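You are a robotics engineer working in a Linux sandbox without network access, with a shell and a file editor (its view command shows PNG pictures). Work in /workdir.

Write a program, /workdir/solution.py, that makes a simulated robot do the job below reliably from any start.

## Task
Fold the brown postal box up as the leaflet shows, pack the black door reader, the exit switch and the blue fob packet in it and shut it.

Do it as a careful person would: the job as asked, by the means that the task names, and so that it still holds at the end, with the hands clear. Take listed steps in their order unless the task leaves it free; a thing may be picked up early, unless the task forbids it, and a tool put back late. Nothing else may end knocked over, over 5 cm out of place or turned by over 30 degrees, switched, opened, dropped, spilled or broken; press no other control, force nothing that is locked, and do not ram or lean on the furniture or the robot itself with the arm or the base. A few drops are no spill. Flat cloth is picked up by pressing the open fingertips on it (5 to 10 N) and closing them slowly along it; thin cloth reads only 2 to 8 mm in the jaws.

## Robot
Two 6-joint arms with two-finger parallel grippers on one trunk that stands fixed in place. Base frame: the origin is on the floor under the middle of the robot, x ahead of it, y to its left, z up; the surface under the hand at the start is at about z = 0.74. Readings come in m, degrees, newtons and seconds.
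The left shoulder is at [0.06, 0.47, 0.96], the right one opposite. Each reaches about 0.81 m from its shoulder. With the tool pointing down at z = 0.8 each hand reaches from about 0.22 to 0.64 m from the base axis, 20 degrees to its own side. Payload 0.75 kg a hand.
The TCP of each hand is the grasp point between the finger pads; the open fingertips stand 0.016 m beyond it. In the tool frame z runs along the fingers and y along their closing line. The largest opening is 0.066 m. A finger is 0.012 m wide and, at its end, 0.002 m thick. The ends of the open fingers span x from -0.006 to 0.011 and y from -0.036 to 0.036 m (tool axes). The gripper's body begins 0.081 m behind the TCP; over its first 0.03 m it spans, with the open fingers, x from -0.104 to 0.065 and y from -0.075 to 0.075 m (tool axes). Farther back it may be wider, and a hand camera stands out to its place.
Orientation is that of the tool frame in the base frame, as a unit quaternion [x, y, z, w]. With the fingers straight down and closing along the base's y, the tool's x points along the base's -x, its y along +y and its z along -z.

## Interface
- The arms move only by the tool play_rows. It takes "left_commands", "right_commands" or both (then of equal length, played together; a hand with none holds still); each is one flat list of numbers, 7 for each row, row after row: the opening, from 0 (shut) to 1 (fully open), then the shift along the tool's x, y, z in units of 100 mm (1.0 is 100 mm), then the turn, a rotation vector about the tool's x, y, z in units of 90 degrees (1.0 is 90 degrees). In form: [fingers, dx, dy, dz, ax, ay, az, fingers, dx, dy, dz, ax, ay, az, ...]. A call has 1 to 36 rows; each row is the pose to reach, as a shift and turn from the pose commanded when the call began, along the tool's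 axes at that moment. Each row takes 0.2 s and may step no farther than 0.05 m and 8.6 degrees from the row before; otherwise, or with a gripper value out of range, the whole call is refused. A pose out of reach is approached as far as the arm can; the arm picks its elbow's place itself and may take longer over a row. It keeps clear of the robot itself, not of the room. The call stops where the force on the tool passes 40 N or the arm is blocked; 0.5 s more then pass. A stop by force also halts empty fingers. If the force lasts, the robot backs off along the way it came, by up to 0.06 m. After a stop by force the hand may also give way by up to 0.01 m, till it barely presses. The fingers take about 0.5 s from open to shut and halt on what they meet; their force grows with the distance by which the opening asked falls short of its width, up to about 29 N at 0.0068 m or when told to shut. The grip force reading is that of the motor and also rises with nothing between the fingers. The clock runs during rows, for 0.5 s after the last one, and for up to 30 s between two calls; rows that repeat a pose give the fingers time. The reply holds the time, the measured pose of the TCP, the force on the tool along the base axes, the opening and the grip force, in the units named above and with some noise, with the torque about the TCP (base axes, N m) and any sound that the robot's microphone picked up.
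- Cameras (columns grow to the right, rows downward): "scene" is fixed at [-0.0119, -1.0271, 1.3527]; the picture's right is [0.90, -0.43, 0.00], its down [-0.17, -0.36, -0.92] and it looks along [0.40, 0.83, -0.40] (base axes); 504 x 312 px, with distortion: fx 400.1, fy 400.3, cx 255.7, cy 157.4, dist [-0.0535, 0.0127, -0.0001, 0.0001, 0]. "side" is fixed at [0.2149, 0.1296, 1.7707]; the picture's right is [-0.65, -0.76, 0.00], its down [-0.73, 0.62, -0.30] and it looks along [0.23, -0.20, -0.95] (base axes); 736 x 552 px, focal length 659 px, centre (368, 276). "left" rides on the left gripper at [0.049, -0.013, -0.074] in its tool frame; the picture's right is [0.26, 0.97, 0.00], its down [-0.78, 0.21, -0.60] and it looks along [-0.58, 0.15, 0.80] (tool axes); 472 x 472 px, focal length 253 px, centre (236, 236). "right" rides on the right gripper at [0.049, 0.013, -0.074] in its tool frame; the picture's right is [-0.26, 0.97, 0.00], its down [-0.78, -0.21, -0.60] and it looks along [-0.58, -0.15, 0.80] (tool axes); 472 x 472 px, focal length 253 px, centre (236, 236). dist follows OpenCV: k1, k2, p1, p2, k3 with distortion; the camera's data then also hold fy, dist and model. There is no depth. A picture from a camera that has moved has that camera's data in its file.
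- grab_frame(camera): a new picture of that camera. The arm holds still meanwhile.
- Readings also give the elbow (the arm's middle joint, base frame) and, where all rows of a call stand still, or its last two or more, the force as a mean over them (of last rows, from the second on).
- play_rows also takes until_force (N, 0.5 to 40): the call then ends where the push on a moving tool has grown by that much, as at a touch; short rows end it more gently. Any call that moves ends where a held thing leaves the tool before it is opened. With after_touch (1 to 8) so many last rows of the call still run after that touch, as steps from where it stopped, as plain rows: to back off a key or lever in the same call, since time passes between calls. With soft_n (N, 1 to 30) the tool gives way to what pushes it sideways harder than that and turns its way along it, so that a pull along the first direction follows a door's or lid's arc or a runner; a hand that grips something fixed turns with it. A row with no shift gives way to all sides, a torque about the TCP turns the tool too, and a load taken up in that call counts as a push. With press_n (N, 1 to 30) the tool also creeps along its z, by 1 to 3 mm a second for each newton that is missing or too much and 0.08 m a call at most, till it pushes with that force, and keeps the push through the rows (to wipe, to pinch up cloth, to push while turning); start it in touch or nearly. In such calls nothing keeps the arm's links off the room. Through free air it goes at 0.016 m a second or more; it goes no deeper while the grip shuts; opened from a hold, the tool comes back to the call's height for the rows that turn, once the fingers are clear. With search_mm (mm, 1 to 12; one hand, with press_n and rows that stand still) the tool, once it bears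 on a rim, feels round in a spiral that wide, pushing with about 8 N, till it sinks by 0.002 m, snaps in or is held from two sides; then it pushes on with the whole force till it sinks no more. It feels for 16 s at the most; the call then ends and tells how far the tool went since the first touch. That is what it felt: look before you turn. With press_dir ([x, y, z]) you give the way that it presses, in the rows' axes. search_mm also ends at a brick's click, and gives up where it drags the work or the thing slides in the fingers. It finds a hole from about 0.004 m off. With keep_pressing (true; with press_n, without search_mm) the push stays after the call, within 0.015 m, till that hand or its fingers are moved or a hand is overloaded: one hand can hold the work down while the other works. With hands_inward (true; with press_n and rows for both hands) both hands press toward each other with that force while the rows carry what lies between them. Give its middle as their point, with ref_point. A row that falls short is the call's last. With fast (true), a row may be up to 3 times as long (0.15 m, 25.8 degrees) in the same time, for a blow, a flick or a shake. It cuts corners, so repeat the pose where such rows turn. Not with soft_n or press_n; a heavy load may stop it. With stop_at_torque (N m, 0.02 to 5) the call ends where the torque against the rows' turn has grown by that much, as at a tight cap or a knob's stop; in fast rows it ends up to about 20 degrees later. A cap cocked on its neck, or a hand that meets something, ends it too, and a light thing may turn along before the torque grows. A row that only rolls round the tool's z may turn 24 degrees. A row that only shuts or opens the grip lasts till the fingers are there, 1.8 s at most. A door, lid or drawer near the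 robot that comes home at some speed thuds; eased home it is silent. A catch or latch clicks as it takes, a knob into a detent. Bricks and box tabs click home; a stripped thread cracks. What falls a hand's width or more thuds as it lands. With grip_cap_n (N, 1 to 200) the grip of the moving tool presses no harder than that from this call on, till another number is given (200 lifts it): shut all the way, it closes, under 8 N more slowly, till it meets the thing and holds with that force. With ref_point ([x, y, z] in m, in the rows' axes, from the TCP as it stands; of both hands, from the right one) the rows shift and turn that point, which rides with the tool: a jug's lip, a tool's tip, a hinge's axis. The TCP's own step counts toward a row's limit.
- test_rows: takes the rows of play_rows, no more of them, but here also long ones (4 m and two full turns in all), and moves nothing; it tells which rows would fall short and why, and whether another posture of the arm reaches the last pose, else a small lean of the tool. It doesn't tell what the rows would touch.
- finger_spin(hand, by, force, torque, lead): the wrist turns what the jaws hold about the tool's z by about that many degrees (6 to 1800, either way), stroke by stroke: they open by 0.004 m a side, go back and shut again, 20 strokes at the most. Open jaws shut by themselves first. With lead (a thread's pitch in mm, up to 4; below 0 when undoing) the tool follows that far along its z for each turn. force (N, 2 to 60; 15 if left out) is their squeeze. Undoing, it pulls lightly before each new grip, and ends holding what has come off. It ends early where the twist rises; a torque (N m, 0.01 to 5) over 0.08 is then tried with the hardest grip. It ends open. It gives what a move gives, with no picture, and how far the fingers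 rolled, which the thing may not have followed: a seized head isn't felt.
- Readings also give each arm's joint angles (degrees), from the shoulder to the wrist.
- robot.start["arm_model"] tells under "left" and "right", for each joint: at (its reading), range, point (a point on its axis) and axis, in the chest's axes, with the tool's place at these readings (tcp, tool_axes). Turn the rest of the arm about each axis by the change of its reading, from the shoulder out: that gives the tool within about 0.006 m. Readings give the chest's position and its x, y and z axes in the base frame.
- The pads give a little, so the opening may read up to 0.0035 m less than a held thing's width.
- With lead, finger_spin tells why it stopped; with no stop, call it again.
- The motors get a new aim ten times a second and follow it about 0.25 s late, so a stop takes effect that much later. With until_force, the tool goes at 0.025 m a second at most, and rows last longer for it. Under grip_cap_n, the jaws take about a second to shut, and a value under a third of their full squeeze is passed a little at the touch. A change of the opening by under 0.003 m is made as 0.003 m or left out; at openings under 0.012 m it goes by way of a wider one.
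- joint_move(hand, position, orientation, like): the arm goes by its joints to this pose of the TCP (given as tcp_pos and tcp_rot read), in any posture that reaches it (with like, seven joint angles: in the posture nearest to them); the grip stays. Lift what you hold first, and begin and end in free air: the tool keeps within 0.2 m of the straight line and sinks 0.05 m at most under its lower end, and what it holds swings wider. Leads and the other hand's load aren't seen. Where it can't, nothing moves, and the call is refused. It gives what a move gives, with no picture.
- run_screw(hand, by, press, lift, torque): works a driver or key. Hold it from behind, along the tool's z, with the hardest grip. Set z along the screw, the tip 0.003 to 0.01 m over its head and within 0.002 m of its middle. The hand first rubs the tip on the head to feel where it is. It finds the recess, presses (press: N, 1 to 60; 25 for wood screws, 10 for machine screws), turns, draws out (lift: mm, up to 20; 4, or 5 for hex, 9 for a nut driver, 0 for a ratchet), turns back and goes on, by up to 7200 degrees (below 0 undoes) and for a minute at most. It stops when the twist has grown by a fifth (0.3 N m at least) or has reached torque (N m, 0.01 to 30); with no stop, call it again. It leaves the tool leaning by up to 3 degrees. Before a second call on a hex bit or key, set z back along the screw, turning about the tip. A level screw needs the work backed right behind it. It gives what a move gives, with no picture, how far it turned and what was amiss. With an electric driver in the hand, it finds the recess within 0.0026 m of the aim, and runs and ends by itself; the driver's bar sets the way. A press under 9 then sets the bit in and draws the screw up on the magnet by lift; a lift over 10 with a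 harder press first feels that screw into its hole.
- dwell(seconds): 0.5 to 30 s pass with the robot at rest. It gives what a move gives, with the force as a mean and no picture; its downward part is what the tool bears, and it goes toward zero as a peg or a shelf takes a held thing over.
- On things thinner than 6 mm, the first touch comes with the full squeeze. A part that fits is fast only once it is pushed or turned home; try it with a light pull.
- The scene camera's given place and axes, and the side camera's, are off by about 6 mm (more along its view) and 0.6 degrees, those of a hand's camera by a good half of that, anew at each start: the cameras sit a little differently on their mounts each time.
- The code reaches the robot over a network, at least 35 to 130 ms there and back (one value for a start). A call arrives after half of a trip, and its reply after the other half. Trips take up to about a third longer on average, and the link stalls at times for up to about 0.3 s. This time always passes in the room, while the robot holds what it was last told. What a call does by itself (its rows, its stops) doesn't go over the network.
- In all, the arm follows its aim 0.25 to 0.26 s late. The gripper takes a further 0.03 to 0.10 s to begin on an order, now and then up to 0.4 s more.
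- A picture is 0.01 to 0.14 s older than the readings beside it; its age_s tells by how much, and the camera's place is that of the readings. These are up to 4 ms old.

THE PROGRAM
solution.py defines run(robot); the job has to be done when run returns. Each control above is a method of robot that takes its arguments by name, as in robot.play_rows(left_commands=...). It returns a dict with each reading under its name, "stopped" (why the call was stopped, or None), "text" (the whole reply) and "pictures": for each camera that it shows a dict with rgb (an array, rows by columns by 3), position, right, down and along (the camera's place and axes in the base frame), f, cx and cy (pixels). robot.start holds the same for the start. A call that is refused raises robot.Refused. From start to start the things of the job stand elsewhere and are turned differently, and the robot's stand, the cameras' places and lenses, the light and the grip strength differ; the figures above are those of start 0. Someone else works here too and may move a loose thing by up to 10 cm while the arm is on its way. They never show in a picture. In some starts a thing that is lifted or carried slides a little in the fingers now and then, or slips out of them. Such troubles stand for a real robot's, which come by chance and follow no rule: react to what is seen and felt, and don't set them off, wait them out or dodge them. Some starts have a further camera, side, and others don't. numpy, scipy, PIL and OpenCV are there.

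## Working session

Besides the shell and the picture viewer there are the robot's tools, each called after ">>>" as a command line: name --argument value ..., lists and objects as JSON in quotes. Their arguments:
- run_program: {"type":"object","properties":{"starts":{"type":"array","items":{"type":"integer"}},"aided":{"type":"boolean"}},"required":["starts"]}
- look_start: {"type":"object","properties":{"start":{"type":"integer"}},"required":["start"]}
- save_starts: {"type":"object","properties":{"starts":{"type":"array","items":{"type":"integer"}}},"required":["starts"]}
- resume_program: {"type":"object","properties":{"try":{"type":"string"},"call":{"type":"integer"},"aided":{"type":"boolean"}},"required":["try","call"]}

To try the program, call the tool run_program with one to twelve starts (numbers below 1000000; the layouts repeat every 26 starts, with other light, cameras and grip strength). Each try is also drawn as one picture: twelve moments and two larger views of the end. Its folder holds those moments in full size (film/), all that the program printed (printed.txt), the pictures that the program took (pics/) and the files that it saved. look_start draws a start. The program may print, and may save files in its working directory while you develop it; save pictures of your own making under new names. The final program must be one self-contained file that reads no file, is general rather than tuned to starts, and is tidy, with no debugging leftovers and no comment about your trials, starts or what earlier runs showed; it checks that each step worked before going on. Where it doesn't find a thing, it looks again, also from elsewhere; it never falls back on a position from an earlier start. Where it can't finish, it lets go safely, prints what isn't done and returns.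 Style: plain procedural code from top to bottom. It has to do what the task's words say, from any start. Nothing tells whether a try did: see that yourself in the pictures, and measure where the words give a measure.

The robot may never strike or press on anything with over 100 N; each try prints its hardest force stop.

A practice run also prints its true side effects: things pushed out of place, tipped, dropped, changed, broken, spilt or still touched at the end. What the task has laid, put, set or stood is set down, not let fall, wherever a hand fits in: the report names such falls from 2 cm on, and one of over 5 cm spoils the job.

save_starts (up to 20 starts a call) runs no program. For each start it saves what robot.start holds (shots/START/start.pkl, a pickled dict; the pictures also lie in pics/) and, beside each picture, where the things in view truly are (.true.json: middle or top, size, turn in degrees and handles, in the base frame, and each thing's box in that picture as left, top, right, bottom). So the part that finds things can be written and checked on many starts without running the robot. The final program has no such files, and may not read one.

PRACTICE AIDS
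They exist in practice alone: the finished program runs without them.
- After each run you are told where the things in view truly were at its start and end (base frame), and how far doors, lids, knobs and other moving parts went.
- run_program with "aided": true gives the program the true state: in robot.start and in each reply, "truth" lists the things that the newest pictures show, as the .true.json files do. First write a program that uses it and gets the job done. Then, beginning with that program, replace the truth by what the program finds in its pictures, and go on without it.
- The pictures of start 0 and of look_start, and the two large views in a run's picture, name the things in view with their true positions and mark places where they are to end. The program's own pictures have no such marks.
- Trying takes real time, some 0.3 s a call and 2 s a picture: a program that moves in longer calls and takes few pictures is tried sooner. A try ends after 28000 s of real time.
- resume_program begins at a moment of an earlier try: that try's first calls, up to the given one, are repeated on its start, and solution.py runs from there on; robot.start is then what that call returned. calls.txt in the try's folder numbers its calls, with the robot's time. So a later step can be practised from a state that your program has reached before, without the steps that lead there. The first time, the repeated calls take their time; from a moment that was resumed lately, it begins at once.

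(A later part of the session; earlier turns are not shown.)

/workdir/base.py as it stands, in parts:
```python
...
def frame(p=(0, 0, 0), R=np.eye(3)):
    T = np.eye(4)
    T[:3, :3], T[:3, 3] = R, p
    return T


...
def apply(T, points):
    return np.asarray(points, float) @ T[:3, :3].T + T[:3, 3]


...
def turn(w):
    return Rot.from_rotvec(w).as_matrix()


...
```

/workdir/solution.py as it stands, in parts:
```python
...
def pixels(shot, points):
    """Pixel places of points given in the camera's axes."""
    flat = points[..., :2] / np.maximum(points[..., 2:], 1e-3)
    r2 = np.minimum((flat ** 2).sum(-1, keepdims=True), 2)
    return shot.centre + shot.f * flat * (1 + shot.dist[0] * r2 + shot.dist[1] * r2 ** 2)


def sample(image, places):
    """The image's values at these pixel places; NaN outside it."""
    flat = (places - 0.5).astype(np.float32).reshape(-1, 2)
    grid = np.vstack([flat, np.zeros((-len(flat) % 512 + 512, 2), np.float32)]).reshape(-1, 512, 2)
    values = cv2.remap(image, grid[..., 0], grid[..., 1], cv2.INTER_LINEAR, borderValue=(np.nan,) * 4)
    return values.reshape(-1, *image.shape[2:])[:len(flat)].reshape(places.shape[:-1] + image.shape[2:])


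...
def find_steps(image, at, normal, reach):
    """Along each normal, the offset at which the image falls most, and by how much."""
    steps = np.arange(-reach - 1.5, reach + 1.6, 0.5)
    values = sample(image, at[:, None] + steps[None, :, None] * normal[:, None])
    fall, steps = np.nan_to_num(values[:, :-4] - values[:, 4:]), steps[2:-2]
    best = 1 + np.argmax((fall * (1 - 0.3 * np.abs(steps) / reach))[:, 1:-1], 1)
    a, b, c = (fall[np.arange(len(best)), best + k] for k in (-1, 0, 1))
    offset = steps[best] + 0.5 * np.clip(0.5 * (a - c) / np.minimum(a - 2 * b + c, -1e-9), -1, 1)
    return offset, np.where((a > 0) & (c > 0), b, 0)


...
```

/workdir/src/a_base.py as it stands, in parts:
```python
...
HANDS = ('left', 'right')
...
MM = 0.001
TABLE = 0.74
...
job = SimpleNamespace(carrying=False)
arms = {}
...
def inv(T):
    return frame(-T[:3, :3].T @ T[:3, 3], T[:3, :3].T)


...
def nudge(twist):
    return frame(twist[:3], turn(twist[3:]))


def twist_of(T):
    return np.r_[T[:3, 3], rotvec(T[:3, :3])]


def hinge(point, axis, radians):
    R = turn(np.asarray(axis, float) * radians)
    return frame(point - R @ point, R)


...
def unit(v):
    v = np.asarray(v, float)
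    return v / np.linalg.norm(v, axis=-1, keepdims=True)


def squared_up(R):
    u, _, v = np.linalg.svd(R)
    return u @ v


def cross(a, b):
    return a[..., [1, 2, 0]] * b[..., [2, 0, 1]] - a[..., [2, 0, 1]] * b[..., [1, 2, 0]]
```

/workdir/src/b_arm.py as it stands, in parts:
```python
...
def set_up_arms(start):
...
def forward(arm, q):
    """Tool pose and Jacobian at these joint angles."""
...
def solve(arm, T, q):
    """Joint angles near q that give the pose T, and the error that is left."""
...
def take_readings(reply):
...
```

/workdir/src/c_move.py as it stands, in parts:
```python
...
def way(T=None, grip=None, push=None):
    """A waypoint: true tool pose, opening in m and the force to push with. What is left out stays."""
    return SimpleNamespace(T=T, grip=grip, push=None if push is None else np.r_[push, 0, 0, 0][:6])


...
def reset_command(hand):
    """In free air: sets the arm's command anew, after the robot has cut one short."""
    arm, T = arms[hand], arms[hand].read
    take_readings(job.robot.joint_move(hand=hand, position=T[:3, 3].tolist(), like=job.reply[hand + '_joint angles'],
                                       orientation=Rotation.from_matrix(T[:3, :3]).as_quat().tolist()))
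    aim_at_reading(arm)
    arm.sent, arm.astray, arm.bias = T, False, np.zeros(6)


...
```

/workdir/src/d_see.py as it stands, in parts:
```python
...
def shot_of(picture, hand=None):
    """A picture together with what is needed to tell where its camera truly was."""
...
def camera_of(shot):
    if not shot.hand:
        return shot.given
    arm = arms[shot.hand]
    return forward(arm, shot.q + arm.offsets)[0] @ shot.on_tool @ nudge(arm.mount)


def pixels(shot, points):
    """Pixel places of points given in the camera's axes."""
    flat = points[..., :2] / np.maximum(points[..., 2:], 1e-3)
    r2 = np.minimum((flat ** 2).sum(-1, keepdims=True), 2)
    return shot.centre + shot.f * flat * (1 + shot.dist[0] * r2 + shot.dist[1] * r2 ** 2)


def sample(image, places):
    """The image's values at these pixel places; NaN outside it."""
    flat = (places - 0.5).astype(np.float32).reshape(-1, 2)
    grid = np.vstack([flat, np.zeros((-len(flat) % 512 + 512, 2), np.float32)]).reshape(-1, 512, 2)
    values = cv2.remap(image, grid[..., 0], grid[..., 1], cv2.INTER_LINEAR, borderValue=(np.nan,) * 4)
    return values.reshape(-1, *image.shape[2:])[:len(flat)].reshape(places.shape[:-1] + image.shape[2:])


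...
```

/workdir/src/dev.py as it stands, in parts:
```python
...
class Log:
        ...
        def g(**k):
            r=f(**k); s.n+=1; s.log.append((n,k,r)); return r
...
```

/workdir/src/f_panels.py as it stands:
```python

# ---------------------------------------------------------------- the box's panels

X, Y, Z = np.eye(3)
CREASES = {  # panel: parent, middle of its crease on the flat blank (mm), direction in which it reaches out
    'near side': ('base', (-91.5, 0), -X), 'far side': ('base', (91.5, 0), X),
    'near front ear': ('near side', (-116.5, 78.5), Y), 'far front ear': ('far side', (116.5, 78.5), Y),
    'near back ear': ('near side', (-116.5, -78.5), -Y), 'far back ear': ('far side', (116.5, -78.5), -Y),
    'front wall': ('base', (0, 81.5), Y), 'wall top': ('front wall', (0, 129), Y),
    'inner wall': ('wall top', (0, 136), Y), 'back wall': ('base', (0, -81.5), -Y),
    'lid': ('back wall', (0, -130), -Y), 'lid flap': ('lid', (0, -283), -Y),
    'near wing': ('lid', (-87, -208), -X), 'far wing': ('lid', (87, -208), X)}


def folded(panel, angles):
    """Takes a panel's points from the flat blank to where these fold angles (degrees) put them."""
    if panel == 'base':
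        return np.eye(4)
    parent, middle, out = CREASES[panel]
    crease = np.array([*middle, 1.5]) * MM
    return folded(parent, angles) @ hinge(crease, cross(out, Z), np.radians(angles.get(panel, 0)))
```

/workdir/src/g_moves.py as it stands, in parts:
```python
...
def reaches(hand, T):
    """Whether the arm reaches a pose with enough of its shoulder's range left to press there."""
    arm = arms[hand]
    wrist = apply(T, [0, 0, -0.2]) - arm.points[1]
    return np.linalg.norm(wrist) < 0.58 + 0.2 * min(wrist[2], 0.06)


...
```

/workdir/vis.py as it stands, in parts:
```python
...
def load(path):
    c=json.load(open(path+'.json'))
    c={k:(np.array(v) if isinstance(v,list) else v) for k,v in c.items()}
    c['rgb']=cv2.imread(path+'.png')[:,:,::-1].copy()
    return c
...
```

View /tmp/a.png

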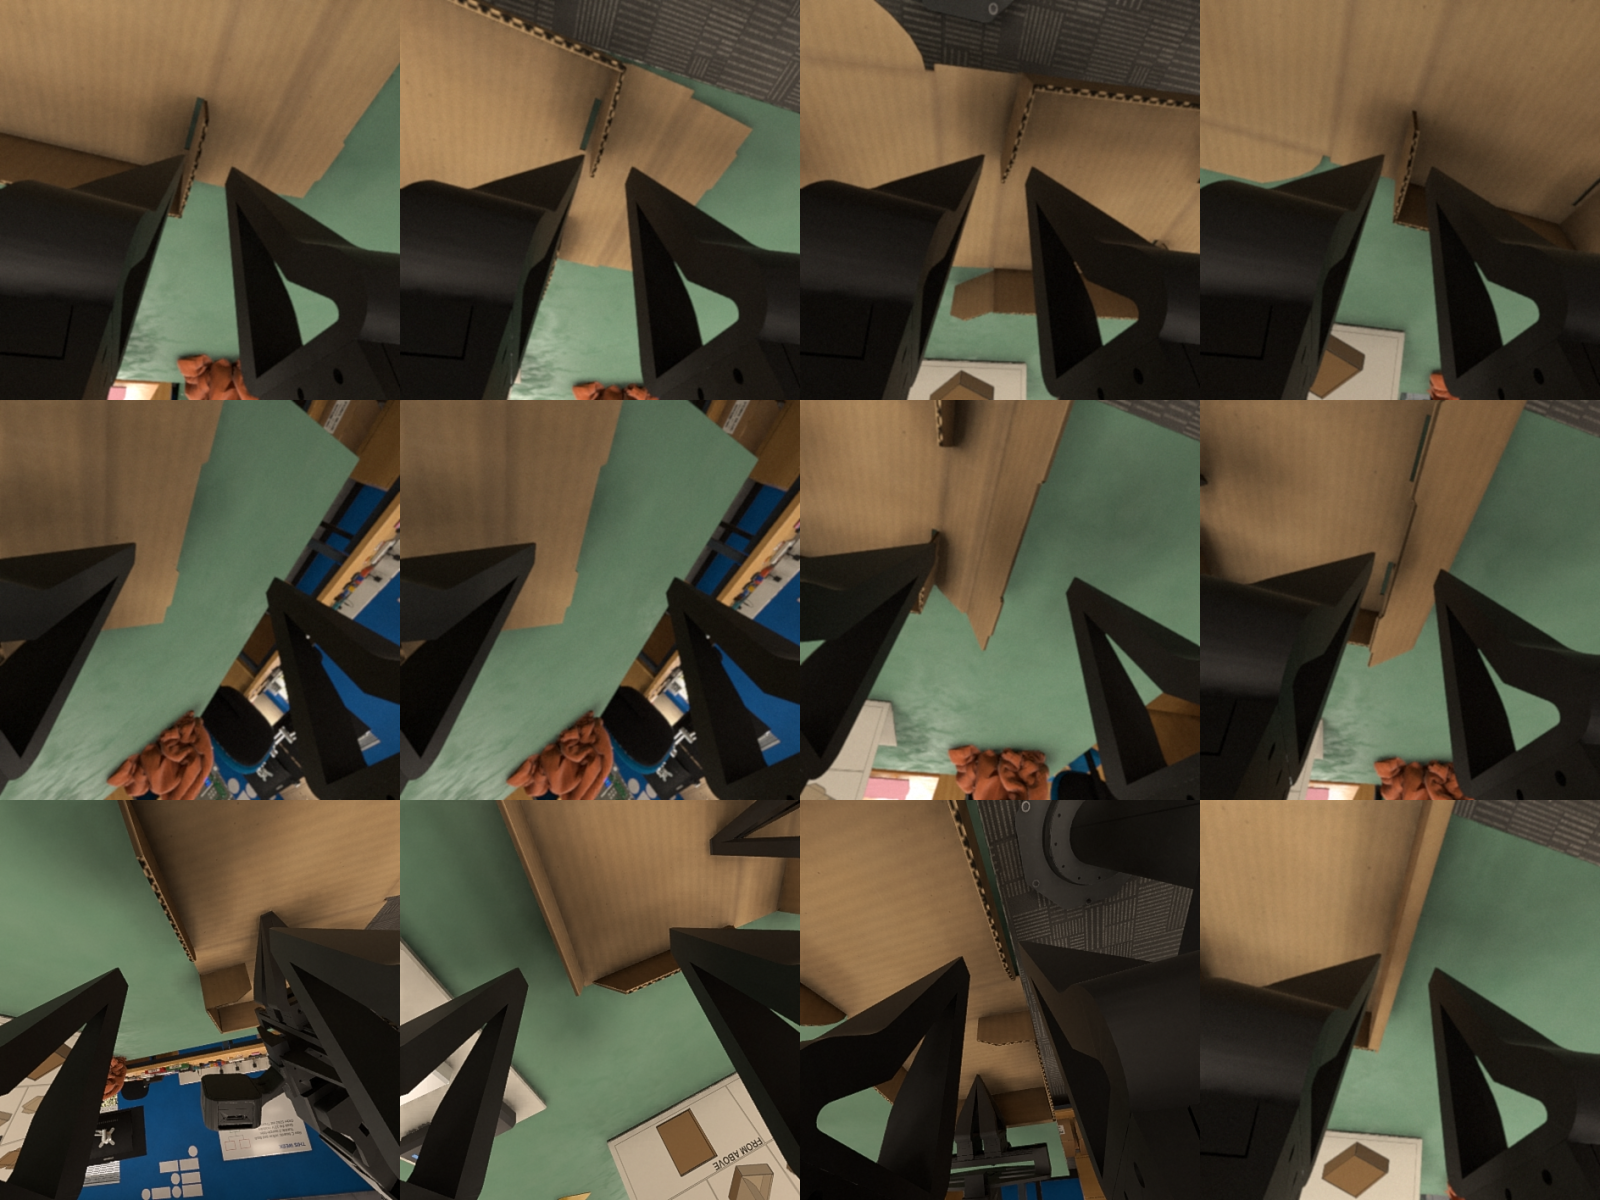

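```bash
cd /workdir; python3 - <<'E'
import json,pickle
D={}
for i in range(26):
    T={}
    for c in ('scene','side','left','right'):
        T.update({t['name']:t for t in json.load(open(f'/workdir/shots/{i}/pics/000_{c}.true.json'))['things']})
    D[i]=T
    print(i,T['brown postal box']['centre'][:2],*[(T[n]['centre'][:2],round(T[n]['yaw'])) if n in T else None for n in ('black door reader','exit switch','blue fob packet','order board')])
pickle.dump(D,open('layouts.pkl','wb'))
print(D[0]['exit switch'],D[0]['black door reader'],D[0]['blue fob packet'],[k for k in D[0] if 'box' not in k])
E
```

```text
0 [0.5, 0.2] ([0.563, -0.262], -89) ([0.478, -0.264], -89) ([0.395, -0.266], -89) ([0.473, -0.264], -89)
1 [0.35, 0.15] ([0.336, -0.398], 177) ([0.34, -0.313], 177) ([0.344, -0.23], 177) ([0.34, -0.308], 177)
2 [0.4, 0.2] ([0.482, -0.244], -73) ([0.401, -0.269], -73) ([0.322, -0.293], -73) ([0.396, -0.27], -73)
3 [0.45, 0.05] ([0.522, -0.401], -90) ([0.437, -0.401], -90) ([0.354, -0.4], -90) ([0.432, -0.401], -90)
4 [0.35, 0.1] ([0.435, -0.419], -109) ([0.355, -0.392], -109) ([0.276, -0.365], -109) ([0.35, -0.39], -109)
5 [0.35, 0.15] ([0.241, -0.305], 81) ([0.325, -0.318], 81) ([0.407, -0.33], 81) None
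6 [0.45, 0.1] ([0.522, -0.362], -91) ([0.437, -0.36], -91) ([0.354, -0.359], -91) ([0.432, -0.36], -91)
7 [0.35, 0.1] ([0.453, -0.353], -92) ([0.368, -0.351], -92) ([0.285, -0.348], -92) ([0.363, -0.351], -92)
8 [0.35, 0.05] ([0.425, -0.371], -84) ([0.341, -0.38], -84) ([0.258, -0.389], -84) None
9 [0.4, 0.15] ([0.469, -0.346], -106) ([0.387, -0.323], -106) ([0.307, -0.301], -106) ([0.382, -0.322], -106)
10 [0.45, 0.15] ([0.536, -0.307], -96) ([0.452, -0.298], -96) ([0.369, -0.289], -96) ([0.447, -0.297], -96)
11 [0.395, 0.096] ([0.488, -0.347], -89) ([0.403, -0.348], -89) ([0.32, -0.349], -89) ([0.398, -0.348], -89)
12 [0.5, 0.2] ([0.564, -0.238], -72) ([0.483, -0.263], -72) ([0.403, -0.288], -72) ([0.478, -0.265], -72)
13 [0.4, 0.1] ([0.46, -0.322], -82) ([0.376, -0.333], -82) ([0.294, -0.344], -82) ([0.371, -0.334], -82)
14 [0.45, 0.1] ([0.424, -0.474], -173) ([0.413, -0.389], -173) ([0.403, -0.307], -173) ([0.412, -0.384], -173)
15 [0.5, 0.2] ([0.567, -0.272], -97) ([0.482, -0.262], -97) ([0.4, -0.252], -97) ([0.477, -0.261], -97)
16 [0.45, 0.1] ([0.335, -0.323], 81) ([0.419, -0.336], 81) ([0.501, -0.349], 81) ([0.424, -0.337], 81)
17 [0.4, 0.15] ([0.483, -0.304], -74) ([0.401, -0.327], -74) ([0.321, -0.349], -74) ([0.396, -0.328], -74)
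18 [0.4, 0.2] ([0.469, -0.258], -76) ([0.386, -0.278], -76) ([0.305, -0.297], -76) ([0.381, -0.279], -76)
19 [0.45, 0.05] ([0.513, -0.363], -75) ([0.43, -0.384], -75) ([0.35, -0.405], -75) ([0.426, -0.386], -75)
20 [0.45, 0.05] ([0.511, -0.414], -113) ([0.433, -0.381], -113) ([0.356, -0.349], -113) ([0.428, -0.379], -113)
21 [0.5, 0.2] ([0.587, -0.252], -88) ([0.502, -0.256], -88) ([0.42, -0.259], -88) ([0.497, -0.256], -88)
22 [0.45, 0.15] ([0.512, -0.274], -86) ([0.427, -0.279], -86) ([0.344, -0.284], -86) ([0.422, -0.279], -86)
23 [0.45, 0.05] ([0.523, -0.376], -78) ([0.44, -0.394], -78) ([0.359, -0.411], -78) ([0.435, -0.395], -78)
24 [0.35, 0.05] ([0.426, -0.418], -88) ([0.341, -0.422], -88) ([0.258, -0.425], -88) ([0.336, -0.422], -88)
25 [0.4, 0.1] ([0.508, -0.394], -99) ([0.424, -0.381], -99) ([0.342, -0.368], -99) ([0.419, -0.38], -99)
{'name': 'exit switch', 'centre': [0.478, -0.264, 0.757], 'size': [0.07, 0.044, 0.018], 'yaw': -89.0, 'tilt': 0, 'foot_top_z': [0.748, 0.766], 'box': [201, 171, 251, 210]} {'name': 'black door reader', 'centre': [0.563, -0.262, 0.757], 'size': [0.09, 0.044, 0.018], 'yaw': -89.0, 'tilt': 0, 'foot_top_z': [0.748, 0.766], 'box': [214, 215, 269, 249]} {'name': 'blue fob packet', 'centre': [0.395, -0.266, 0.756], 'size': [0.07, 0.045, 0.017], 'yaw': -89.0, 'tilt': 0, 'foot_top_z': [0.748, 0.765], 'box': [177, 115, 235, 164]} ['black door reader', 'exit switch', 'blue fob packet', 'order board']
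```

```bash
cd /workdir; cat > /tmp/m.py <<'E'
exec(open('lib.py').read())
D=pickle.load(open('layouts.pkl','rb'))
rows=[]
for i in range(26):
    st=pickle.load(open(f'shots/{i}/start.pkl','rb')); set_up_arms(st)
    b=D[i]['brown postal box']['centre']; r=[]
    for c in ('left','right','scene'):
        s=shot_of(st['pictures'][c],c if c in HANDS else None); im=cv2.GaussianBlur(s.rgb,(0,0),1.5)
        def col(P):
            v=sample(im,pixels(s,apply(inv(camera_of(s)),P))); v=v[~np.isnan(v[:,0])]; v=v[v.max(1)>60]
            if len(v)<5: return [np.nan]*3
            v=np.median(v,0); return [(v[0]-v[1])/(v[0]+v[1]),(v[1]-v[2])/(v[1]+v[2]),v.max()]
        G=np.array([(x,y,0.743) for x in np.linspace(-.07,.07,12)+b[0] for y in np.linspace(-.28,.15,30)+b[1]])
        ch=(im[...,0]-im[...,1])/(im[...,0]+im[...,1]+1); g=np.median(im[(ch<-0.04)&(im[...,1]>im[...,2])&(im[...,1]>70)],0)
        r+=col(G)+[(g[0]-g[1])/(g[0]+g[1]),(g[1]-g[2])/(g[1]+g[2]),g.max()]
    rows.append(r)
R=np.array(rows)
np.set_printoptions(precision=3)
for k,c in enumerate(('left','right','scene')):
    print(c,'min',np.nanmin(R[:,6*k:6*k+6],0),'\n   max',np.nanmax(R[:,6*k:6*k+6],0),'diff',np.nanmin(R[:,6*k]-R[:,6*k+3]),np.nanmax(R[:,6*k]-R[:,6*k+3]))
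print(R[:,[0,1,2,3,4,5]])
E
python3 /tmp/m.py 2>&1 | grep -v Warn
```

```text
left min [  0.055   0.122 142.074  -0.171   0.053  98.653] 
   max [  0.143   0.242 216.272  -0.087   0.176 164.17 ] diff 0.21183212101459503 0.23026257008314133
right min [  0.079   0.132 136.086  -0.145   0.065 100.429] 
   max [  0.13    0.221 243.781  -0.09    0.156 196.326] diff 0.2083473801612854 0.229279063642025
scene min [  0.069   0.131 141.647  -0.147   0.057 120.642] 
   max [  0.119   0.214 247.866  -0.084   0.142 198.069] diff 0.20041418075561523 0.22447550296783447
[[  0.116   0.192 157.014  -0.108   0.127 115.087]
 [  0.092   0.179 188.666  -0.12    0.118 151.249]
 [  0.122   0.187 156.36   -0.103   0.123 113.604]
 [  0.097   0.127 152.807  -0.128   0.061 119.328]
 [  0.1     0.172 178.513  -0.121   0.112 136.029]
 [  0.08    0.161 164.339  -0.143   0.099 140.82 ]
 [  0.111   0.182 197.773  -0.11    0.122 146.638]
 [  0.101   0.147 191.803  -0.111   0.085 154.238]
 [  0.109   0.205 142.962  -0.118   0.139 106.251]
 [  0.102   0.168 196.07   -0.122   0.113 148.006]
 [  0.09    0.152 192.541  -0.13    0.091 146.798]
 [  0.143   0.205 142.074  -0.087   0.142  98.653]
 [  0.112   0.171 216.272  -0.106   0.11  158.895]
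 [  0.092   0.166 208.599  -0.12    0.104 164.17 ]
 [  0.085   0.155 187.736  -0.128   0.093 144.887]
 [  0.064   0.122 145.759  -0.158   0.053 117.398]
 [  0.066   0.126 149.691  -0.157   0.061 118.581]
 [  0.091   0.151 204.799  -0.124   0.094 155.846]
 [  0.055   0.137 153.057  -0.171   0.075 129.642]
 [  0.1     0.166 197.709  -0.119   0.106 148.255]
 [  0.129   0.212 153.4    -0.101   0.148 111.663]
 [  0.095   0.161 197.812  -0.123   0.1   150.888]
 [  0.101   0.166 181.668  -0.123   0.105 134.997]
 [  0.078   0.16  164.96   -0.152   0.099 126.475]
 [  0.114   0.176 170.721  -0.105   0.11  122.288]
 [  0.133   0.242 158.053  -0.093   0.176 108.783]]
```

```bash
cd /workdir; mkdir -p old; cp -r src old/src_v1; cat > src/d_see.py <<'E'


# ---------------------------------------------------------------- pictures

TABLE_GREEN = np.array([0.79, 1.0, 0.8], np.float32)


def shot_of(picture, hand=None):
    """A picture, white-balanced on the table, with what is needed to tell where its camera truly was."""
    rgb = picture['rgb'].astype(np.float32)
    red, green, blue = rgb[::3, ::3].reshape(-1, 3).T
    table = (green > 1.1 * red) & (green > 1.05 * blue) & (green > 70)
    gain = TABLE_GREEN / np.median([red[table], green[table], blue[table]], 1) if table.sum() > 200 else 1 / 140
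    axes = squared_up(np.transpose([picture['right'], picture['down'], picture['along']]))
    shot = SimpleNamespace(rgb=cv2.GaussianBlur(rgb * gain, (0, 0), 0.7), hand=hand, f=picture['f'],
                           centre=np.array([picture['cx'], picture['cy']]), given=frame(picture['position'], axes))
    if hand:
        arm = arms[hand]
        shot.q, shot.width = arm.q.copy(), arm.width
        shot.on_tool = inv(forward(arm, arm.q)[0]) @ shot.given
    return shot


def look(camera):
    picture = job.robot.grab_frame(camera=camera)['pictures'][camera]
    return shot_of(picture, camera if camera in HANDS else None)


def camera_of(shot):
    if not shot.hand:
        return shot.given
    arm = arms[shot.hand]
    return forward(arm, shot.q + arm.offsets)[0] @ shot.on_tool @ nudge(arm.mount)


def pixels(shot, points):
    """Pixel places of points given in the camera's axes."""
    return shot.centre + shot.f * points[..., :2] / np.maximum(points[..., 2:], 1e-3)


def sample(image, places):
    """The image's values at these pixel places; NaN outside it."""
    flat = np.clip(places - 0.5, -9, 9999).astype(np.float32).reshape(-1, 2)
    grid = np.vstack([flat, np.zeros((-len(flat) % 512 + 512, 2), np.float32)]).reshape(-1, 512, 2)
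    values = cv2.remap(image, grid[..., 0], grid[..., 1], cv2.INTER_LINEAR, borderValue=np.nan)
    return values.ravel()[:len(flat)].reshape(places.shape[:-1])


def redness(shot):
    """About 0.1 on card, 0 on grey things and -0.12 on the table."""
    red, green = shot.rgb[..., 0], shot.rgb[..., 1]
    return (red - green) / (red + green + 0.1)


# ---------------------------------------------------------------- fitting solids to pictures

def solid(corners, edges, spacing=4):
    """A convex solid (mm): its corners, and points along its edges, each with a neighbour on the same edge."""
    corners, pairs = np.array(corners, float), []
    for a, b in corners[np.array(edges)]:
        length = np.linalg.norm(b - a)
        for s in np.linspace(2.5, length - 2.5, int(length / spacing) * (length > 10)):
            pairs.append([a + (b - a) * s / length, a + (b - a) * (s + 1) / length])
    return SimpleNamespace(corners=corners * MM, points=np.array(pairs) * MM)


def slab(outline, thickness):
    n = len(outline)
    edges = [(i + k, (i + 1) % n + k) for i in range(n) for k in (0, n)] + [(i, i + n) for i in range(n)]
    return solid([(x, y, z) for z in (0, thickness) for x, y in outline], edges)


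def silhouette(shot, solids, scale):
    """A mask of the (pose in the camera's axes, solid) pairs, at this scale of the picture."""
    mask = np.zeros((np.array(shot.rgb.shape[:2]) * scale).astype(int), np.float32)
    for T, body in solids:
        corners = apply(T, body.corners)
        ahead, behind = corners[corners[:, 2] > 0.02], corners[corners[:, 2] <= 0.02]
        if len(ahead):
            share = (ahead[:, None, 2:] - 0.02) / (ahead[:, None, 2:] - behind[:, 2:])
            corners = np.vstack([ahead, *(ahead[:, None] + share * (behind - ahead[:, None]))])
            hull = cv2.convexHull(((pixels(shot, corners) * scale - 0.5) * 16).astype(np.int32))
            cv2.fillConvexPoly(mask, hull, 1, shift=4)
    return mask


def edge_pixels(shot, solids):
    return pixels(shot, np.vstack([apply(T, body.points) for T, body in solids]))


def outline_of(shot, solids, reach):
    """Which edge points lie on the silhouette's rim, with their pixel places and outward normals."""
    mask, pairs = silhouette(shot, solids, 2), edge_pixels(shot, solids)
    at, normal = pairs[:, 0], unit((pairs[:, 1] - pairs[:, 0])[:, ::-1] * [1, -1] + 1e-9)
    normal *= np.where(sample(mask, 2 * (at + 1.5 * normal)) < 0.5, 1, -1)[:, None]
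    covered = [sample(mask, 2 * (at + d * normal)) for d in (-1.5, 0.9, 2 + reach / 2, 2 + reach)]
    rim = np.flatnonzero((covered[0] > 0.5) & (covered[1] < 0.5) & ~(covered[2] > 0.5) & ~(covered[3] > 0.5))
    return rim, at[rim], normal[rim]


def find_steps(image, at, normal, reach):
    """Along each normal, the offset at which the image falls most, and by how much."""
    steps = np.arange(-reach - 1.5, reach + 1.6, 0.5)
    values = sample(image, at[:, None] + steps[None, :, None] * normal[:, None])
    fall, steps = np.nan_to_num(values[:, :-4] - values[:, 4:]), steps[2:-2]
    best = 1 + np.argmax((fall * (1 - 0.3 * np.abs(steps) / reach))[:, 1:-1], 1)
    a, b, c = (fall[np.arange(len(best)), best + k] for k in (-1, 0, 1))
    offset = steps[best] + 0.5 * np.clip(0.5 * (a - c) / np.minimum(a - 2 * b + c, -1e-9), -1, 1)
    return offset, np.where((a > 0) & (c > 0), b, 0)


def fit_edges(views, values, spread, reaches, least):
    """Moves the solids' rims onto the steps in the pictures. A view is (shot, image, solids for the values).
    Gives the values, their information matrix and the number of edge points that fit."""
    first, spread = values, np.array(spread, float)
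    for reach in reaches:
        rates, offsets, scale = [], [], 0.5 + reach / 8
        for shot, image, solids_at in views:
            rim, at, normal = outline_of(shot, solids_at(values), reach)
            offset, strength = find_steps(image, at, normal, reach)
            moved = [edge_pixels(shot, solids_at(values + step))[rim, 0] for step in np.diag(spread) / 100]
            rates.append(100 * ((moved - at) * normal).sum(2).T[strength > least] / scale)
            offsets.append(offset[strength > least] / scale)
        J, offset, step = np.vstack(rates), np.concatenate(offsets), np.zeros(len(values))
        for share in (4, 2, 1.5, 1, 1, 1):
            weight = 1 / (1 + ((offset - J @ step) / share) ** 2) ** 2
            information = (J.T * weight) @ J
            step = np.linalg.solve(information + np.eye(len(values)), (J.T * weight) @ offset + (first - values) / spread)
        values = values + step * spread
    return values, information / np.outer(spread, spread), int((weight > 0.3).sum())


def fit_area(views, values, scans):
    """Moves the solids so that they cover the most of the pictures' likeness, one value at a time.
    A scan is (which value, the changes to try, the cost of a unit of change)."""
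    small = [cv2.resize(np.nan_to_num(image), None, fx=0.5, fy=0.5, interpolation=cv2.INTER_AREA) for _, image, _ in views]
    for index, changes, cost in scans:
        trials = values + np.outer(changes, np.eye(len(values))[index])
        scores = [sum((silhouette(shot, solids_at(trial), 0.5) * image).sum()
                      for (shot, _, solids_at), image in zip(views, small)) for trial in trials]
        values = trials[np.argmax(scores - cost * np.abs(changes))]
    return values


def place_scans(*steps):
    """Scans for x, y and turn, from coarse to fine steps (mm)."""
    return [(i, np.arange(-3, 4) * step * MM * (5 if i == 2 else 1), 1) for step in steps for i in range(3)]
E
cat > src/e_box.py <<'E'


# ---------------------------------------------------------------- the box (mm on the flat blank)
# The box's frame lies under the middle of its base, with the front wall toward +y and the lid toward -y.

X, Y, Z = np.eye(3)


def both_halves(half):
    return half + [(-x, y) for x, y in half[::-1]]


PANELS = {  # panel: parent, middle of its crease, direction in which it reaches out, outline
    'base': (None, (0, 0), Z, both_halves([(91.5, 81.5), (91.5, -81.5)])),
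    'front wall': ('base', (0, 81.5), Y, both_halves([(92.5, 129), (92.5, 81.5)])),
    'wall top': ('front wall', (0, 129), Y, both_halves([(88.5, 136), (88.5, 129)])),
    'inner wall': ('wall top', (0, 136), Y, both_halves([(33, 183), (67, 183), (86, 183), (88.5, 136)])),
    'back wall': ('base', (0, -81.5), -Y, both_halves([(91, -81.5), (91, -130)])),
    'lid': ('back wall', (0, -130), -Y, both_halves([(87, -130), (87, -283)])),
    'lid flap': ('lid', (0, -283), -Y, both_halves([(82, -283), (71, -322)]))}
for side, s in (('far', 1), ('near', -1)):
    for name, parent, middle, out, outline in (
            ('side', 'base', (91.5, 0), s * X, [(91.5, 78.5), (139.5, 78.5), (139.5, -78.5), (91.5, -78.5)]),
            ('front ear', side + ' side', (116.5, 78.5), Y, [(94.4, 78.5), (94.4, 138.5), (127, 138.5), (138, 118), (138, 78.5)]),
            ('back ear', side + ' side', (116.5, -78.5), -Y, [(94.4, -78.5), (94.4, -133.5), (127, -133.5), (138, -113), (138, -78.5)]),
            ('wing', 'lid', (87, -208), s * X, [(87, -135), (98, -139), (110, -150), (120, -165), (127.5, -180), (127.5, -260.5), (87, -275)])):
        PANELS[f'{side} {name}'] = (parent, (s * middle[0], middle[1]), out, [(s * x, y) for x, y in outline])
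SLABS = {panel: slab(outline, 3) for panel, (_, _, _, outline) in PANELS.items()}


def folded(angles):
    """For each panel, what takes its points from the flat blank to where these fold angles (degrees) put them."""
    poses = {None: np.eye(4)}
    for panel, (parent, middle, out, _) in PANELS.items():
        poses[panel] = poses[parent] @ hinge(np.array([*middle, 1.5]) * MM, cross(out, Z), np.radians(angles.get(panel, 0)))
    return poses


def box_solids(T, angles):
    poses = folded(angles)
    return [(T @ poses[panel], body) for panel, body in SLABS.items()]


def standing(x, y, yaw, z=TABLE):
    return frame([x, y, z], turn([0, 0, yaw]))


def place_of(T):
    return np.array([T[0, 3], T[1, 3], np.arctan2(T[1, 0], T[0, 0])])


def unhidden(shot, image):
    """The image with NaN where the hand's own fingers or the other hand may be in the way."""
    if not shot.hand:
        return image
    hidden = arms[shot.hand].blind | (silhouette(shot, shot.other, 1) > 0)
    return np.where(hidden, np.float32(np.nan), image)


def card_likeness(shot):
    return unhidden(shot, np.clip((redness(shot) - 0.05) / 0.03, -1, 1))


def fit_box(shots, expected=None, steps=(4,)):
    """Fits the box's place and fold angles to pictures. Panels with an expected angle are sought at any angle."""
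    expected = expected or {}
    angles = {**job.angles, **expected}
    panels = [panel for panel in angles if panel in expected or abs(angles[panel]) > 4]

    def views(image_of):
        return [(shot, image_of(shot), lambda values, back=inv(camera_of(shot)): box_solids(
            back @ standing(*values[:3]), {**angles, **dict(zip(panels, values[3:]))})) for shot in shots]

    values = np.r_[place_of(job.box), [angles[panel] for panel in panels]]
    swings = [(3 + panels.index(panel), np.arange(-130, 41, 5), 1) for panel in expected]
    likeness = views(card_likeness)
    values = fit_area(likeness, values, place_scans(*steps) + swings + place_scans(2))
    spread = [0.002, 0.002, 0.015] + [1.5 if panel in expected else 0.5 for panel in panels]
    values, information, count = fit_edges(views(lambda shot: unhidden(shot, redness(shot))), values, spread, (6, 4, 3, 2), 0.04)
    masks = [(silhouette(shot, solids_at(values), 1) > 0, image) for shot, image, solids_at in likeness]
    card, other = (sum((image[mask] * sign > 0).sum() for mask, image in masks) for sign in (1, -1))
    return standing(*values[:3]), {**angles, **dict(zip(panels, values[3:]))}, count, other / (card + other + 1)
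E
rm src/e_blank.py src/f_panels.py; ls src
```

```text
a_base.py
b_arm.py
c_move.py
d_see.py
dev.py
e_box.py
g_moves.py
```

```bash
cd /workdir; sed -i "s/both_halves(\[(33, 183), (67, 183), (86, 183), (88.5, 136)\])/both_halves([(35, 186), (65, 186), (67, 183), (86, 183), (88.5, 136)])/" src/e_box.py
cat > /tmp/m.py <<'E'
exec(open('lib.py').read())
D=pickle.load(open('layouts.pkl','rb'))
ims=[]
for i in range(26):
    st=pickle.load(open(f'shots/{i}/start.pkl','rb')); set_up_arms(st)
    s=shot_of(st['pictures']['right'],'right'); c=D[i]['exit switch']['centre']
    u,v=pixels(s,apply(inv(camera_of(s)),c))
    if 60<u<412 and 30<v<170:
        x0,y0=int(np.clip(u-100,0,272)),int(np.clip(v-100,0,272))
        im=(s.rgb[y0:y0+200,x0:x0+200,::-1]*140).clip(0,255).astype(np.uint8); im=cv2.resize(st['pictures']['right']['rgb'][y0:y0+200,x0:x0+200,::-1],None,fx=2.4,fy=2.4,interpolation=cv2.INTER_CUBIC)
        cv2.putText(im,str(i),(5,20),0,.7,(0,0,255)); ims.append(im)
print(len(ims)); ims=(ims*3)[:6]
cv2.imwrite('/tmp/a.png',np.vstack([np.hstack(ims[i:i+3]) for i in range(0,6,3)]))
E
python3 /tmp/m.py
```

```text
14
```

View /tmp/a.png

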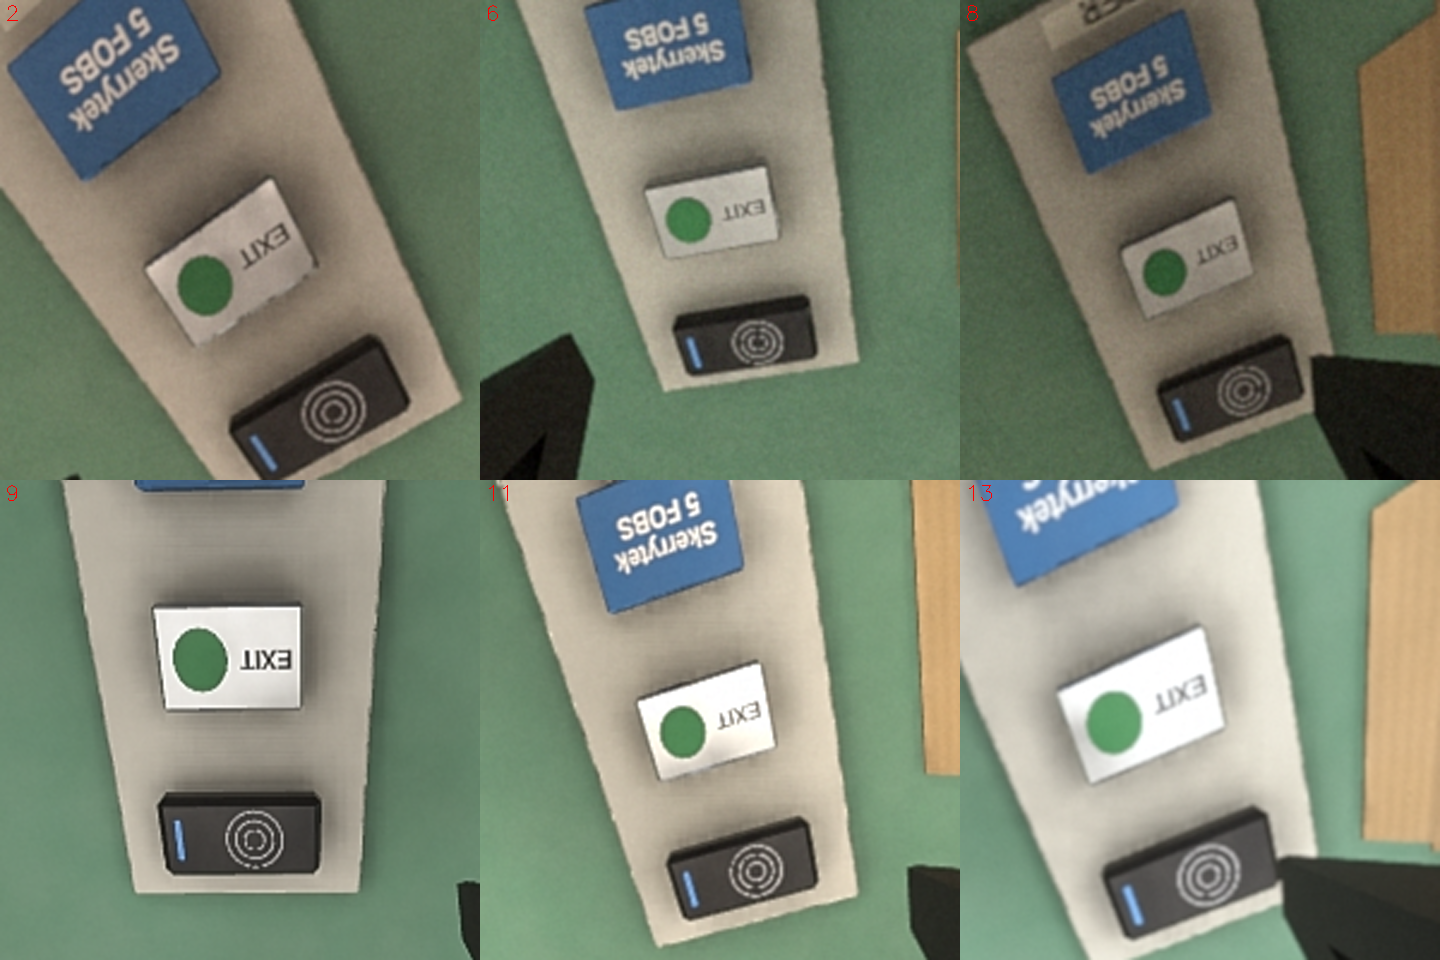

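```bash
cd /workdir; python3 - <<'E'
s=open('src/e_box.py').read()
s=s[:s.index('def unhidden')]
open('src/e_box.py','w').write(s.rstrip()+'\n')
s=open('src/d_see.py').read()
s=s.replace("""        shot.on_tool = inv(forward(arm, arm.q)[0]) @ shot.given
    return shot
""","""        shot.on_tool = inv(forward(arm, arm.q)[0]) @ shot.given
        back = inv(camera_of(shot))
        hands = [(back @ T, body) for name, each in arms.items() for T, body in hand_solids(each, name != hand)]
        shot.rgb[cv2.dilate(silhouette(shot, hands, 1), np.ones((13, 13))) > 0] = np.nan
    return shot
""")
s=s.replace("""    shot = SimpleNamespace(rgb=cv2.GaussianBlur(rgb * gain, (0, 0), 0.7), hand=hand, f=picture['f'],
""","""    rgb = cv2.GaussianBlur(rgb * gain, (0, 0), 0.7)
    shot = SimpleNamespace(rgb=rgb, light=rgb.max(2), hand=hand, f=picture['f'],
""")
s=s.replace('''"""A picture, white-balanced on the table, with what is needed to tell where its camera truly was."""''','''"""A picture, white-balanced on the table and NaN on the hands, with what tells where its camera truly was."""''')
open('src/d_see.py','w').write(s)
E
cat > src/f_find.py <<'E'


# ---------------------------------------------------------------- finding the hands, the box and the goods

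def finger(mirror, length):
    tips = np.array([[8.1, 0.8, 18.4], [-1.9, 0.45, 17.4]])
    ridges = np.array([[0.21, 0.42, -1], [-0.35, 0.09, -1], [0.21, 0.09, -1], [-0.35, 0.42, -1]])
    corners = np.vstack([tips, np.vstack([tips, tips]) + length * ridges])
    return solid(corners * [1, mirror, 1], [(0, 1), (0, 2), (1, 3)], 1.5)


TIPS, FINGERS = ({mirror: finger(mirror, length) for mirror in (1, -1)} for length in (25, 75))
PALM = slab(both_halves([(100, 75), (100, -75)]), -220)


def hand_solids(arm, whole):
    fingers = [(arm.pose @ frame([0, mirror * arm.width / 2, 0]), body) for mirror, body in FINGERS.items()]
    return fingers + [(arm.pose @ frame([-0.015, 0, -0.05]), PALM)] * whole


def sight_fingers(shot):
    """Where the camera sits on the tool, by the open fingertips in its picture."""
    def solids_at(mount):
        return [(inv(shot.on_tool @ nudge(mount)) @ frame([0, mirror * shot.width / 2, 0]), body) for mirror, body in TIPS.items()]

    view = shot, -np.minimum(shot.light, 1.1), solids_at
    return fit_edges([view], arms[shot.hand].mount, [0.004] * 3 + [0.007] * 3, (20, 12, 6, 3, 2), 0.15)


def sight_blank(shot, reaches):
    """Where the camera stands in the flat blank's frame."""
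    camera = inv(job.box) @ camera_of(shot)
    view = shot, redness(shot), lambda twist: box_solids(inv(camera @ nudge(twist)), {})
    twist, information, count = fit_edges([view], np.zeros(6), np.repeat([0.001, 0.004], 3) * reaches[0], reaches, 0.04)
    return camera @ nudge(twist), information, count


def root_of(information, noise):
    """Square root of an information matrix after this much more noise."""
    blurred = np.linalg.solve(np.eye(6) + information @ np.diag(np.repeat(noise, 3) ** 2), information)
    values, vectors = np.linalg.eigh((blurred + blurred.T) / 2)
    return (vectors * np.sqrt(np.maximum(values, 0))).T


def fit_arms(sights, mounts):
    """Fits the joints' zero errors, the hand cameras' mounts and the blank's place to all sights of it."""
    spread = np.tile([0.02, 0.015, 0.015, 0.04, 0.04, 0.05] + [0.003] * 3 + [0.005] * 3, 2)

    def errors(values):
        job.box = standing(*values[24:])
        for arm, part in zip(arms.values(), values[:24].reshape(2, 12)):
            arm.offsets, arm.mount = part[:6], part[6:]
        parts = [root @ twist_of(inv(job.box @ camera) @ camera_of(shot)) for shot, camera, root in sights]
        parts += [root @ (arms[hand].mount - mount) for hand, mount, root in mounts]
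        return np.concatenate([values[:24] / spread, *parts])

    values = np.concatenate([np.r_[arm.offsets, arm.mount] for arm in arms.values()] + [place_of(job.box)])
    for _ in range(3):
        error = errors(values)
        J = np.transpose([(errors(values + step) - error) / 1e-6 for step in 1e-6 * np.eye(27)])
        weight = np.r_[np.ones(24), 1 / (1 + (error[24:] / max(3, 3 * np.median(np.abs(error[24:])))) ** 2)]
        values = values - np.linalg.solve((J.T * weight) @ J + np.eye(27), (J.T * weight) @ error)
    error = errors(values)
    take_readings(job.reply)
    for arm in arms.values():
        arm.aim = forward(arm, arm.aim_q + arm.offsets)[0]
    return np.sqrt(np.mean(error[24:] ** 2))


def card_likeness(shot):
    return np.clip((redness(shot) - 0.05) / 0.03, -1, 1)


def fit_box(shots, expected, steps):
    """Fits the box's place and fold angles to pictures; panels with an expected angle are sought at any angle.
    Gives the place, the angles and whether they agree with the pictures."""
    angles = {**job.angles, **expected}
    panels = [panel for panel in angles if panel in expected or abs(angles[panel]) > 4]

    def views(image_of):
        return [(shot, image_of(shot), lambda values, back=inv(camera_of(shot)): box_solids(
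            back @ standing(*values[:3]), {**angles, **dict(zip(panels, values[3:]))})) for shot in shots]

    values, likeness = np.r_[place_of(job.box), [angles[panel] for panel in panels]], views(card_likeness)
    swings = [(3 + panels.index(panel), np.arange(-130, 41, 5), 1) for panel in expected]
    values = fit_area(likeness, values, place_scans(*steps) + swings + place_scans(2))
    spread = [0.002, 0.002, 0.015] + [1.5 if panel in expected else 0.5 for panel in panels]
    values, _, count = fit_edges(views(redness), values, spread, (6, 4, 3, 2), 0.04)
    inside = np.concatenate([image[silhouette(shot, solids_at(values), 1) > 0] for shot, image, solids_at in likeness])
    job.quality = count, (inside < 0).sum() / (1 + (inside > 0).sum())
    agrees = count > 40 and (inside < 0).sum() < 0.04 * (inside > 0).sum()
    return standing(*values[:3]), {**angles, **dict(zip(panels, values[3:]))}, agrees


GOODS = {  # length, width and height (mm), and what in a picture is high on it and low round it
    'door reader': ((90, 44, 18), lambda red, green, blue: np.clip(2 - 2.5 * np.fmax(red, green), 0, 1)),
    'exit switch': ((70, 44, 18), lambda red, green, blue: np.clip(blue / 2, 0, 1)),
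    'fob packet': ((70, 45, 17), lambda red, green, blue: np.clip(3 * (blue - red) / (blue + red + 0.1), 0, 1))}
GRID = 2 * MM


def from_above(shot, image, z):
    """The image laid on the level plane z round the foot of its camera, and the places of its cells."""
    camera = camera_of(shot)
    x, y = camera[:2, 3, None] + np.arange(-200, 201) * GRID
    cells = np.stack(np.broadcast_arrays(x[:, None], y, z), -1)
    return sample(image, pixels(shot, apply(inv(camera), cells))), cells


def find_good(shot, name, z):
    """The pose of a good that lies at about the height z in this picture, or None."""
    (length, width, height), feature = GOODS[name]
    image, button = feature(*shot.rgb.transpose(2, 0, 1)), name == 'exit switch'
    (body, cells), (green, _) = (from_above(shot, each, z + height * MM) for each in (image, np.clip(-10 * redness(shot), 0, 1)))

    def mean(flat, where, unseen):
        return cv2.filter2D(np.nan_to_num(flat, nan=unseen), -1, (where / where.sum()).astype(np.float32))

    best, patch = (0.55, None), np.mgrid[-28:29, -28:29] * GRID / MM
    for yaw in np.radians(np.arange(0, 360 if button else 180, 10)):
        u, v = np.tensordot(turn([0, 0, -yaw])[:2, :2], patch, 1)
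        out = np.maximum(np.abs(u) - length / 2, np.abs(v) - width / 2)
        score = mean(body, (-8 < out) & (out < -1), 0) - mean(body, (1 < out) & (out < (5 if button else 14)), 0.5)
        if button:
            disc = np.hypot(u - 14, v)
            score += mean(green, disc < 11, 0) - 2 * mean(green, (disc > 17) & (out < -2), 0.5) - 0.3
        if score.max() > best[0]:
            best = score.max(), np.r_[cells.reshape(-1, 3)[score.argmax(), :2], yaw, z]
    job.quality = best[0], 0
    if best[1] is None:
        return None
    shape, back = slab(both_halves([(length / 2, width / 2), (length / 2, -width / 2)]), 0.1 if button else height), inv(camera_of(shot))
    view = shot, image, lambda values: [(back @ standing(*values) @ frame([0, 0, height * MM * button]), shape)]
    values, _, count = fit_edges([view], best[1], [0.004, 0.004, 0.1, 0.004], (10, 6, 4, 2), 0.03 if button else 0.15)
    job.quality = best[0], count
    return standing(*values) if count > 20 else None
E
cat > /tmp/m.py <<'E'
exec(open('lib.py').read())
import time
D=pickle.load(open('layouts.pkl','rb'))
N={'door reader':'black door reader','exit switch':'exit switch','fob packet':'blue fob packet'}
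for i in range(26):
    st=pickle.load(open(f'shots/{i}/start.pkl','rb')); set_up_arms(st)
    s=shot_of(st['pictures']['right'],'right'); out=[]
    t=time.time()
    for n in GOODS:
        c=np.array(D[i][N[n]]['centre']); u,v=pixels(s,apply(inv(camera_of(s)),c))
        vis=0<=u<472 and 0<=v<472 and not np.isnan(s.rgb[int(v),int(u),0])
        T=find_good(s,n,0.748)
        out.append(f"{'V' if vis else '-'} {job.quality[0]:.2f} {job.quality[1]:3d} "+('%4.0f %4.0f %4.0f %4.0f'%(*(T[:3,3]-[*c[:2],0.748])*1000,(np.degrees(place_of(T)[2])-D[i][N[n]]['yaw']+90)%180-90) if T is not None else ' '*19))
    print('%2d'%i,' | '.join(out),round(time.time()-t,1))
    if i==2:
        im=st['pictures']['right']['rgb'][...,::-1].copy(); im[np.isnan(s.rgb[...,0])]+=np.uint8([0,0,60]); cv2.imwrite('/tmp/a.png',cv2.resize(im,None,fx=1.5,fy=1.5))
E
python3 /tmp/m.py
```

```text
 0 V 0.72  39    8   -6   -4   -1 | V 0.92 101   10  -10  -17    2 | V 0.87  63    4  -11   -8    2 1.6
 1 V 0.55   0                     | - 0.55   0                     | - 0.55   0                     1.6
 2 V 0.85  54   13   -7   -5    1 | V 0.89  96   12   -9  -15    0 | V 0.66  61    7   -9   -4   -0 1.6
 3 V 0.83  31   -8   -8    0   -1 | V 0.91  76    6   -9  -20   -1 | V 0.88  66    0   -5  -10   -2 1.6
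 4 V 0.73  63    2    1   -6   -1 | V 0.55   0                     | - 0.55   0                     1.6
 5 - 0.55   0                     | - 0.55   0                     | V 0.81  84   -3   37   -4   -4 1.6
 6 V 0.72  38  -27   -2   -1   -3 | V 0.84  64  -11   -1  -22   -2 | V 0.89  78  -17    4   -5   -2 1.6
 7 V 0.88  46   -6  -19  -13    0 | V 0.83  48   -8  -18  -17   -2 | - 0.55   0                     1.5
 8 V 0.67  37   13   -6   -7    3 | V 0.89 101   12   -9  -23    2 | V 0.85  55    9  -12   -9    2 1.5
 9 V 0.78  47   -7    0  -11    3 | V 0.97  78   -8   -4  -22    2 | - 0.55   0                     1.5
10 V 0.71  38   -0  -15   -7   -3 | V 0.89 103    7  -13  -20   -4 | V 0.82  62    3   -6  -11   -3 1.6
11 V 0.81  40   14  -10   -5   -0 | V 0.98  99   11  -10  -18   -0 | V 0.61  58    8   -9   -5   -0 1.6
12 V 0.68  30   18    4   -2   13 | V 0.85  75   19   -5   -8    4 | V 0.82  68   19  -14   -4    5 1.6
13 V 0.64  18                     | V 0.86  91    0  -26  -26   -2 | - 0.55   0                     1.6
14 V 0.79  53    5    1   -8   -4 | V 0.94 111   12    3  -17   -3 | V 0.84  95   15    7   -8   -3 1.6
15 V 0.62  40   29  -12   -0   -2 | V 0.81  75   25  -11   -7    1 | V 0.63  47   20  -10   -6    1 1.6
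16 V 0.55   0                     | V 1.00 110   22  -24  -11    1 | V 0.73  40   27  -24   -6   -0 1.6
17 V 0.76  44    5  -24   -8   -1 | V 0.88  78    1  -21   -9   -3 | V 0.84  67   -3  -18   -2   -3 1.7
18 V 0.68  23    4   -3   -6    6 | V 0.72  66    7   -6  -14    0 | V 0.84  69    3   -7   -8   -0 1.7
19 V 0.60  32    4   -1    2    1 | V 0.84  79   11   -5  -23    0 | V 0.70  74    7   -6  -10    0 1.7
20 V 0.79  51   22    5   -2   -0 | V 0.96  94   20    7  -16    0 | V 0.77  89   17    7   -5    0 1.6
21 V 0.70  37  -44    1   -0   -3 | V 0.79  59   -8   -5  -10   89 | V 0.87  50  -19    3  -16   -0 1.8
22 V 0.74  36   -9  -13  -18    0 | V 0.92  75  -11  -12  -17   -1 | V 0.69  48  -16   -8   -2   -2 1.8
23 V 0.70  20                     | V 0.86  90   16  -15  -16    0 | V 0.82  80   11  -16  -10    1 1.7
24 V 0.74  54   16    1   -3   -2 | V 0.94 112   13    5  -15   -3 | V 0.89  73    8   10   -6   -2 1.7
25 V 0.75  41    1  -32  -11   -1 | V 0.85  84    4  -33  -24    0 | V 0.85  76   -1  -31  -10    0 1.7
```

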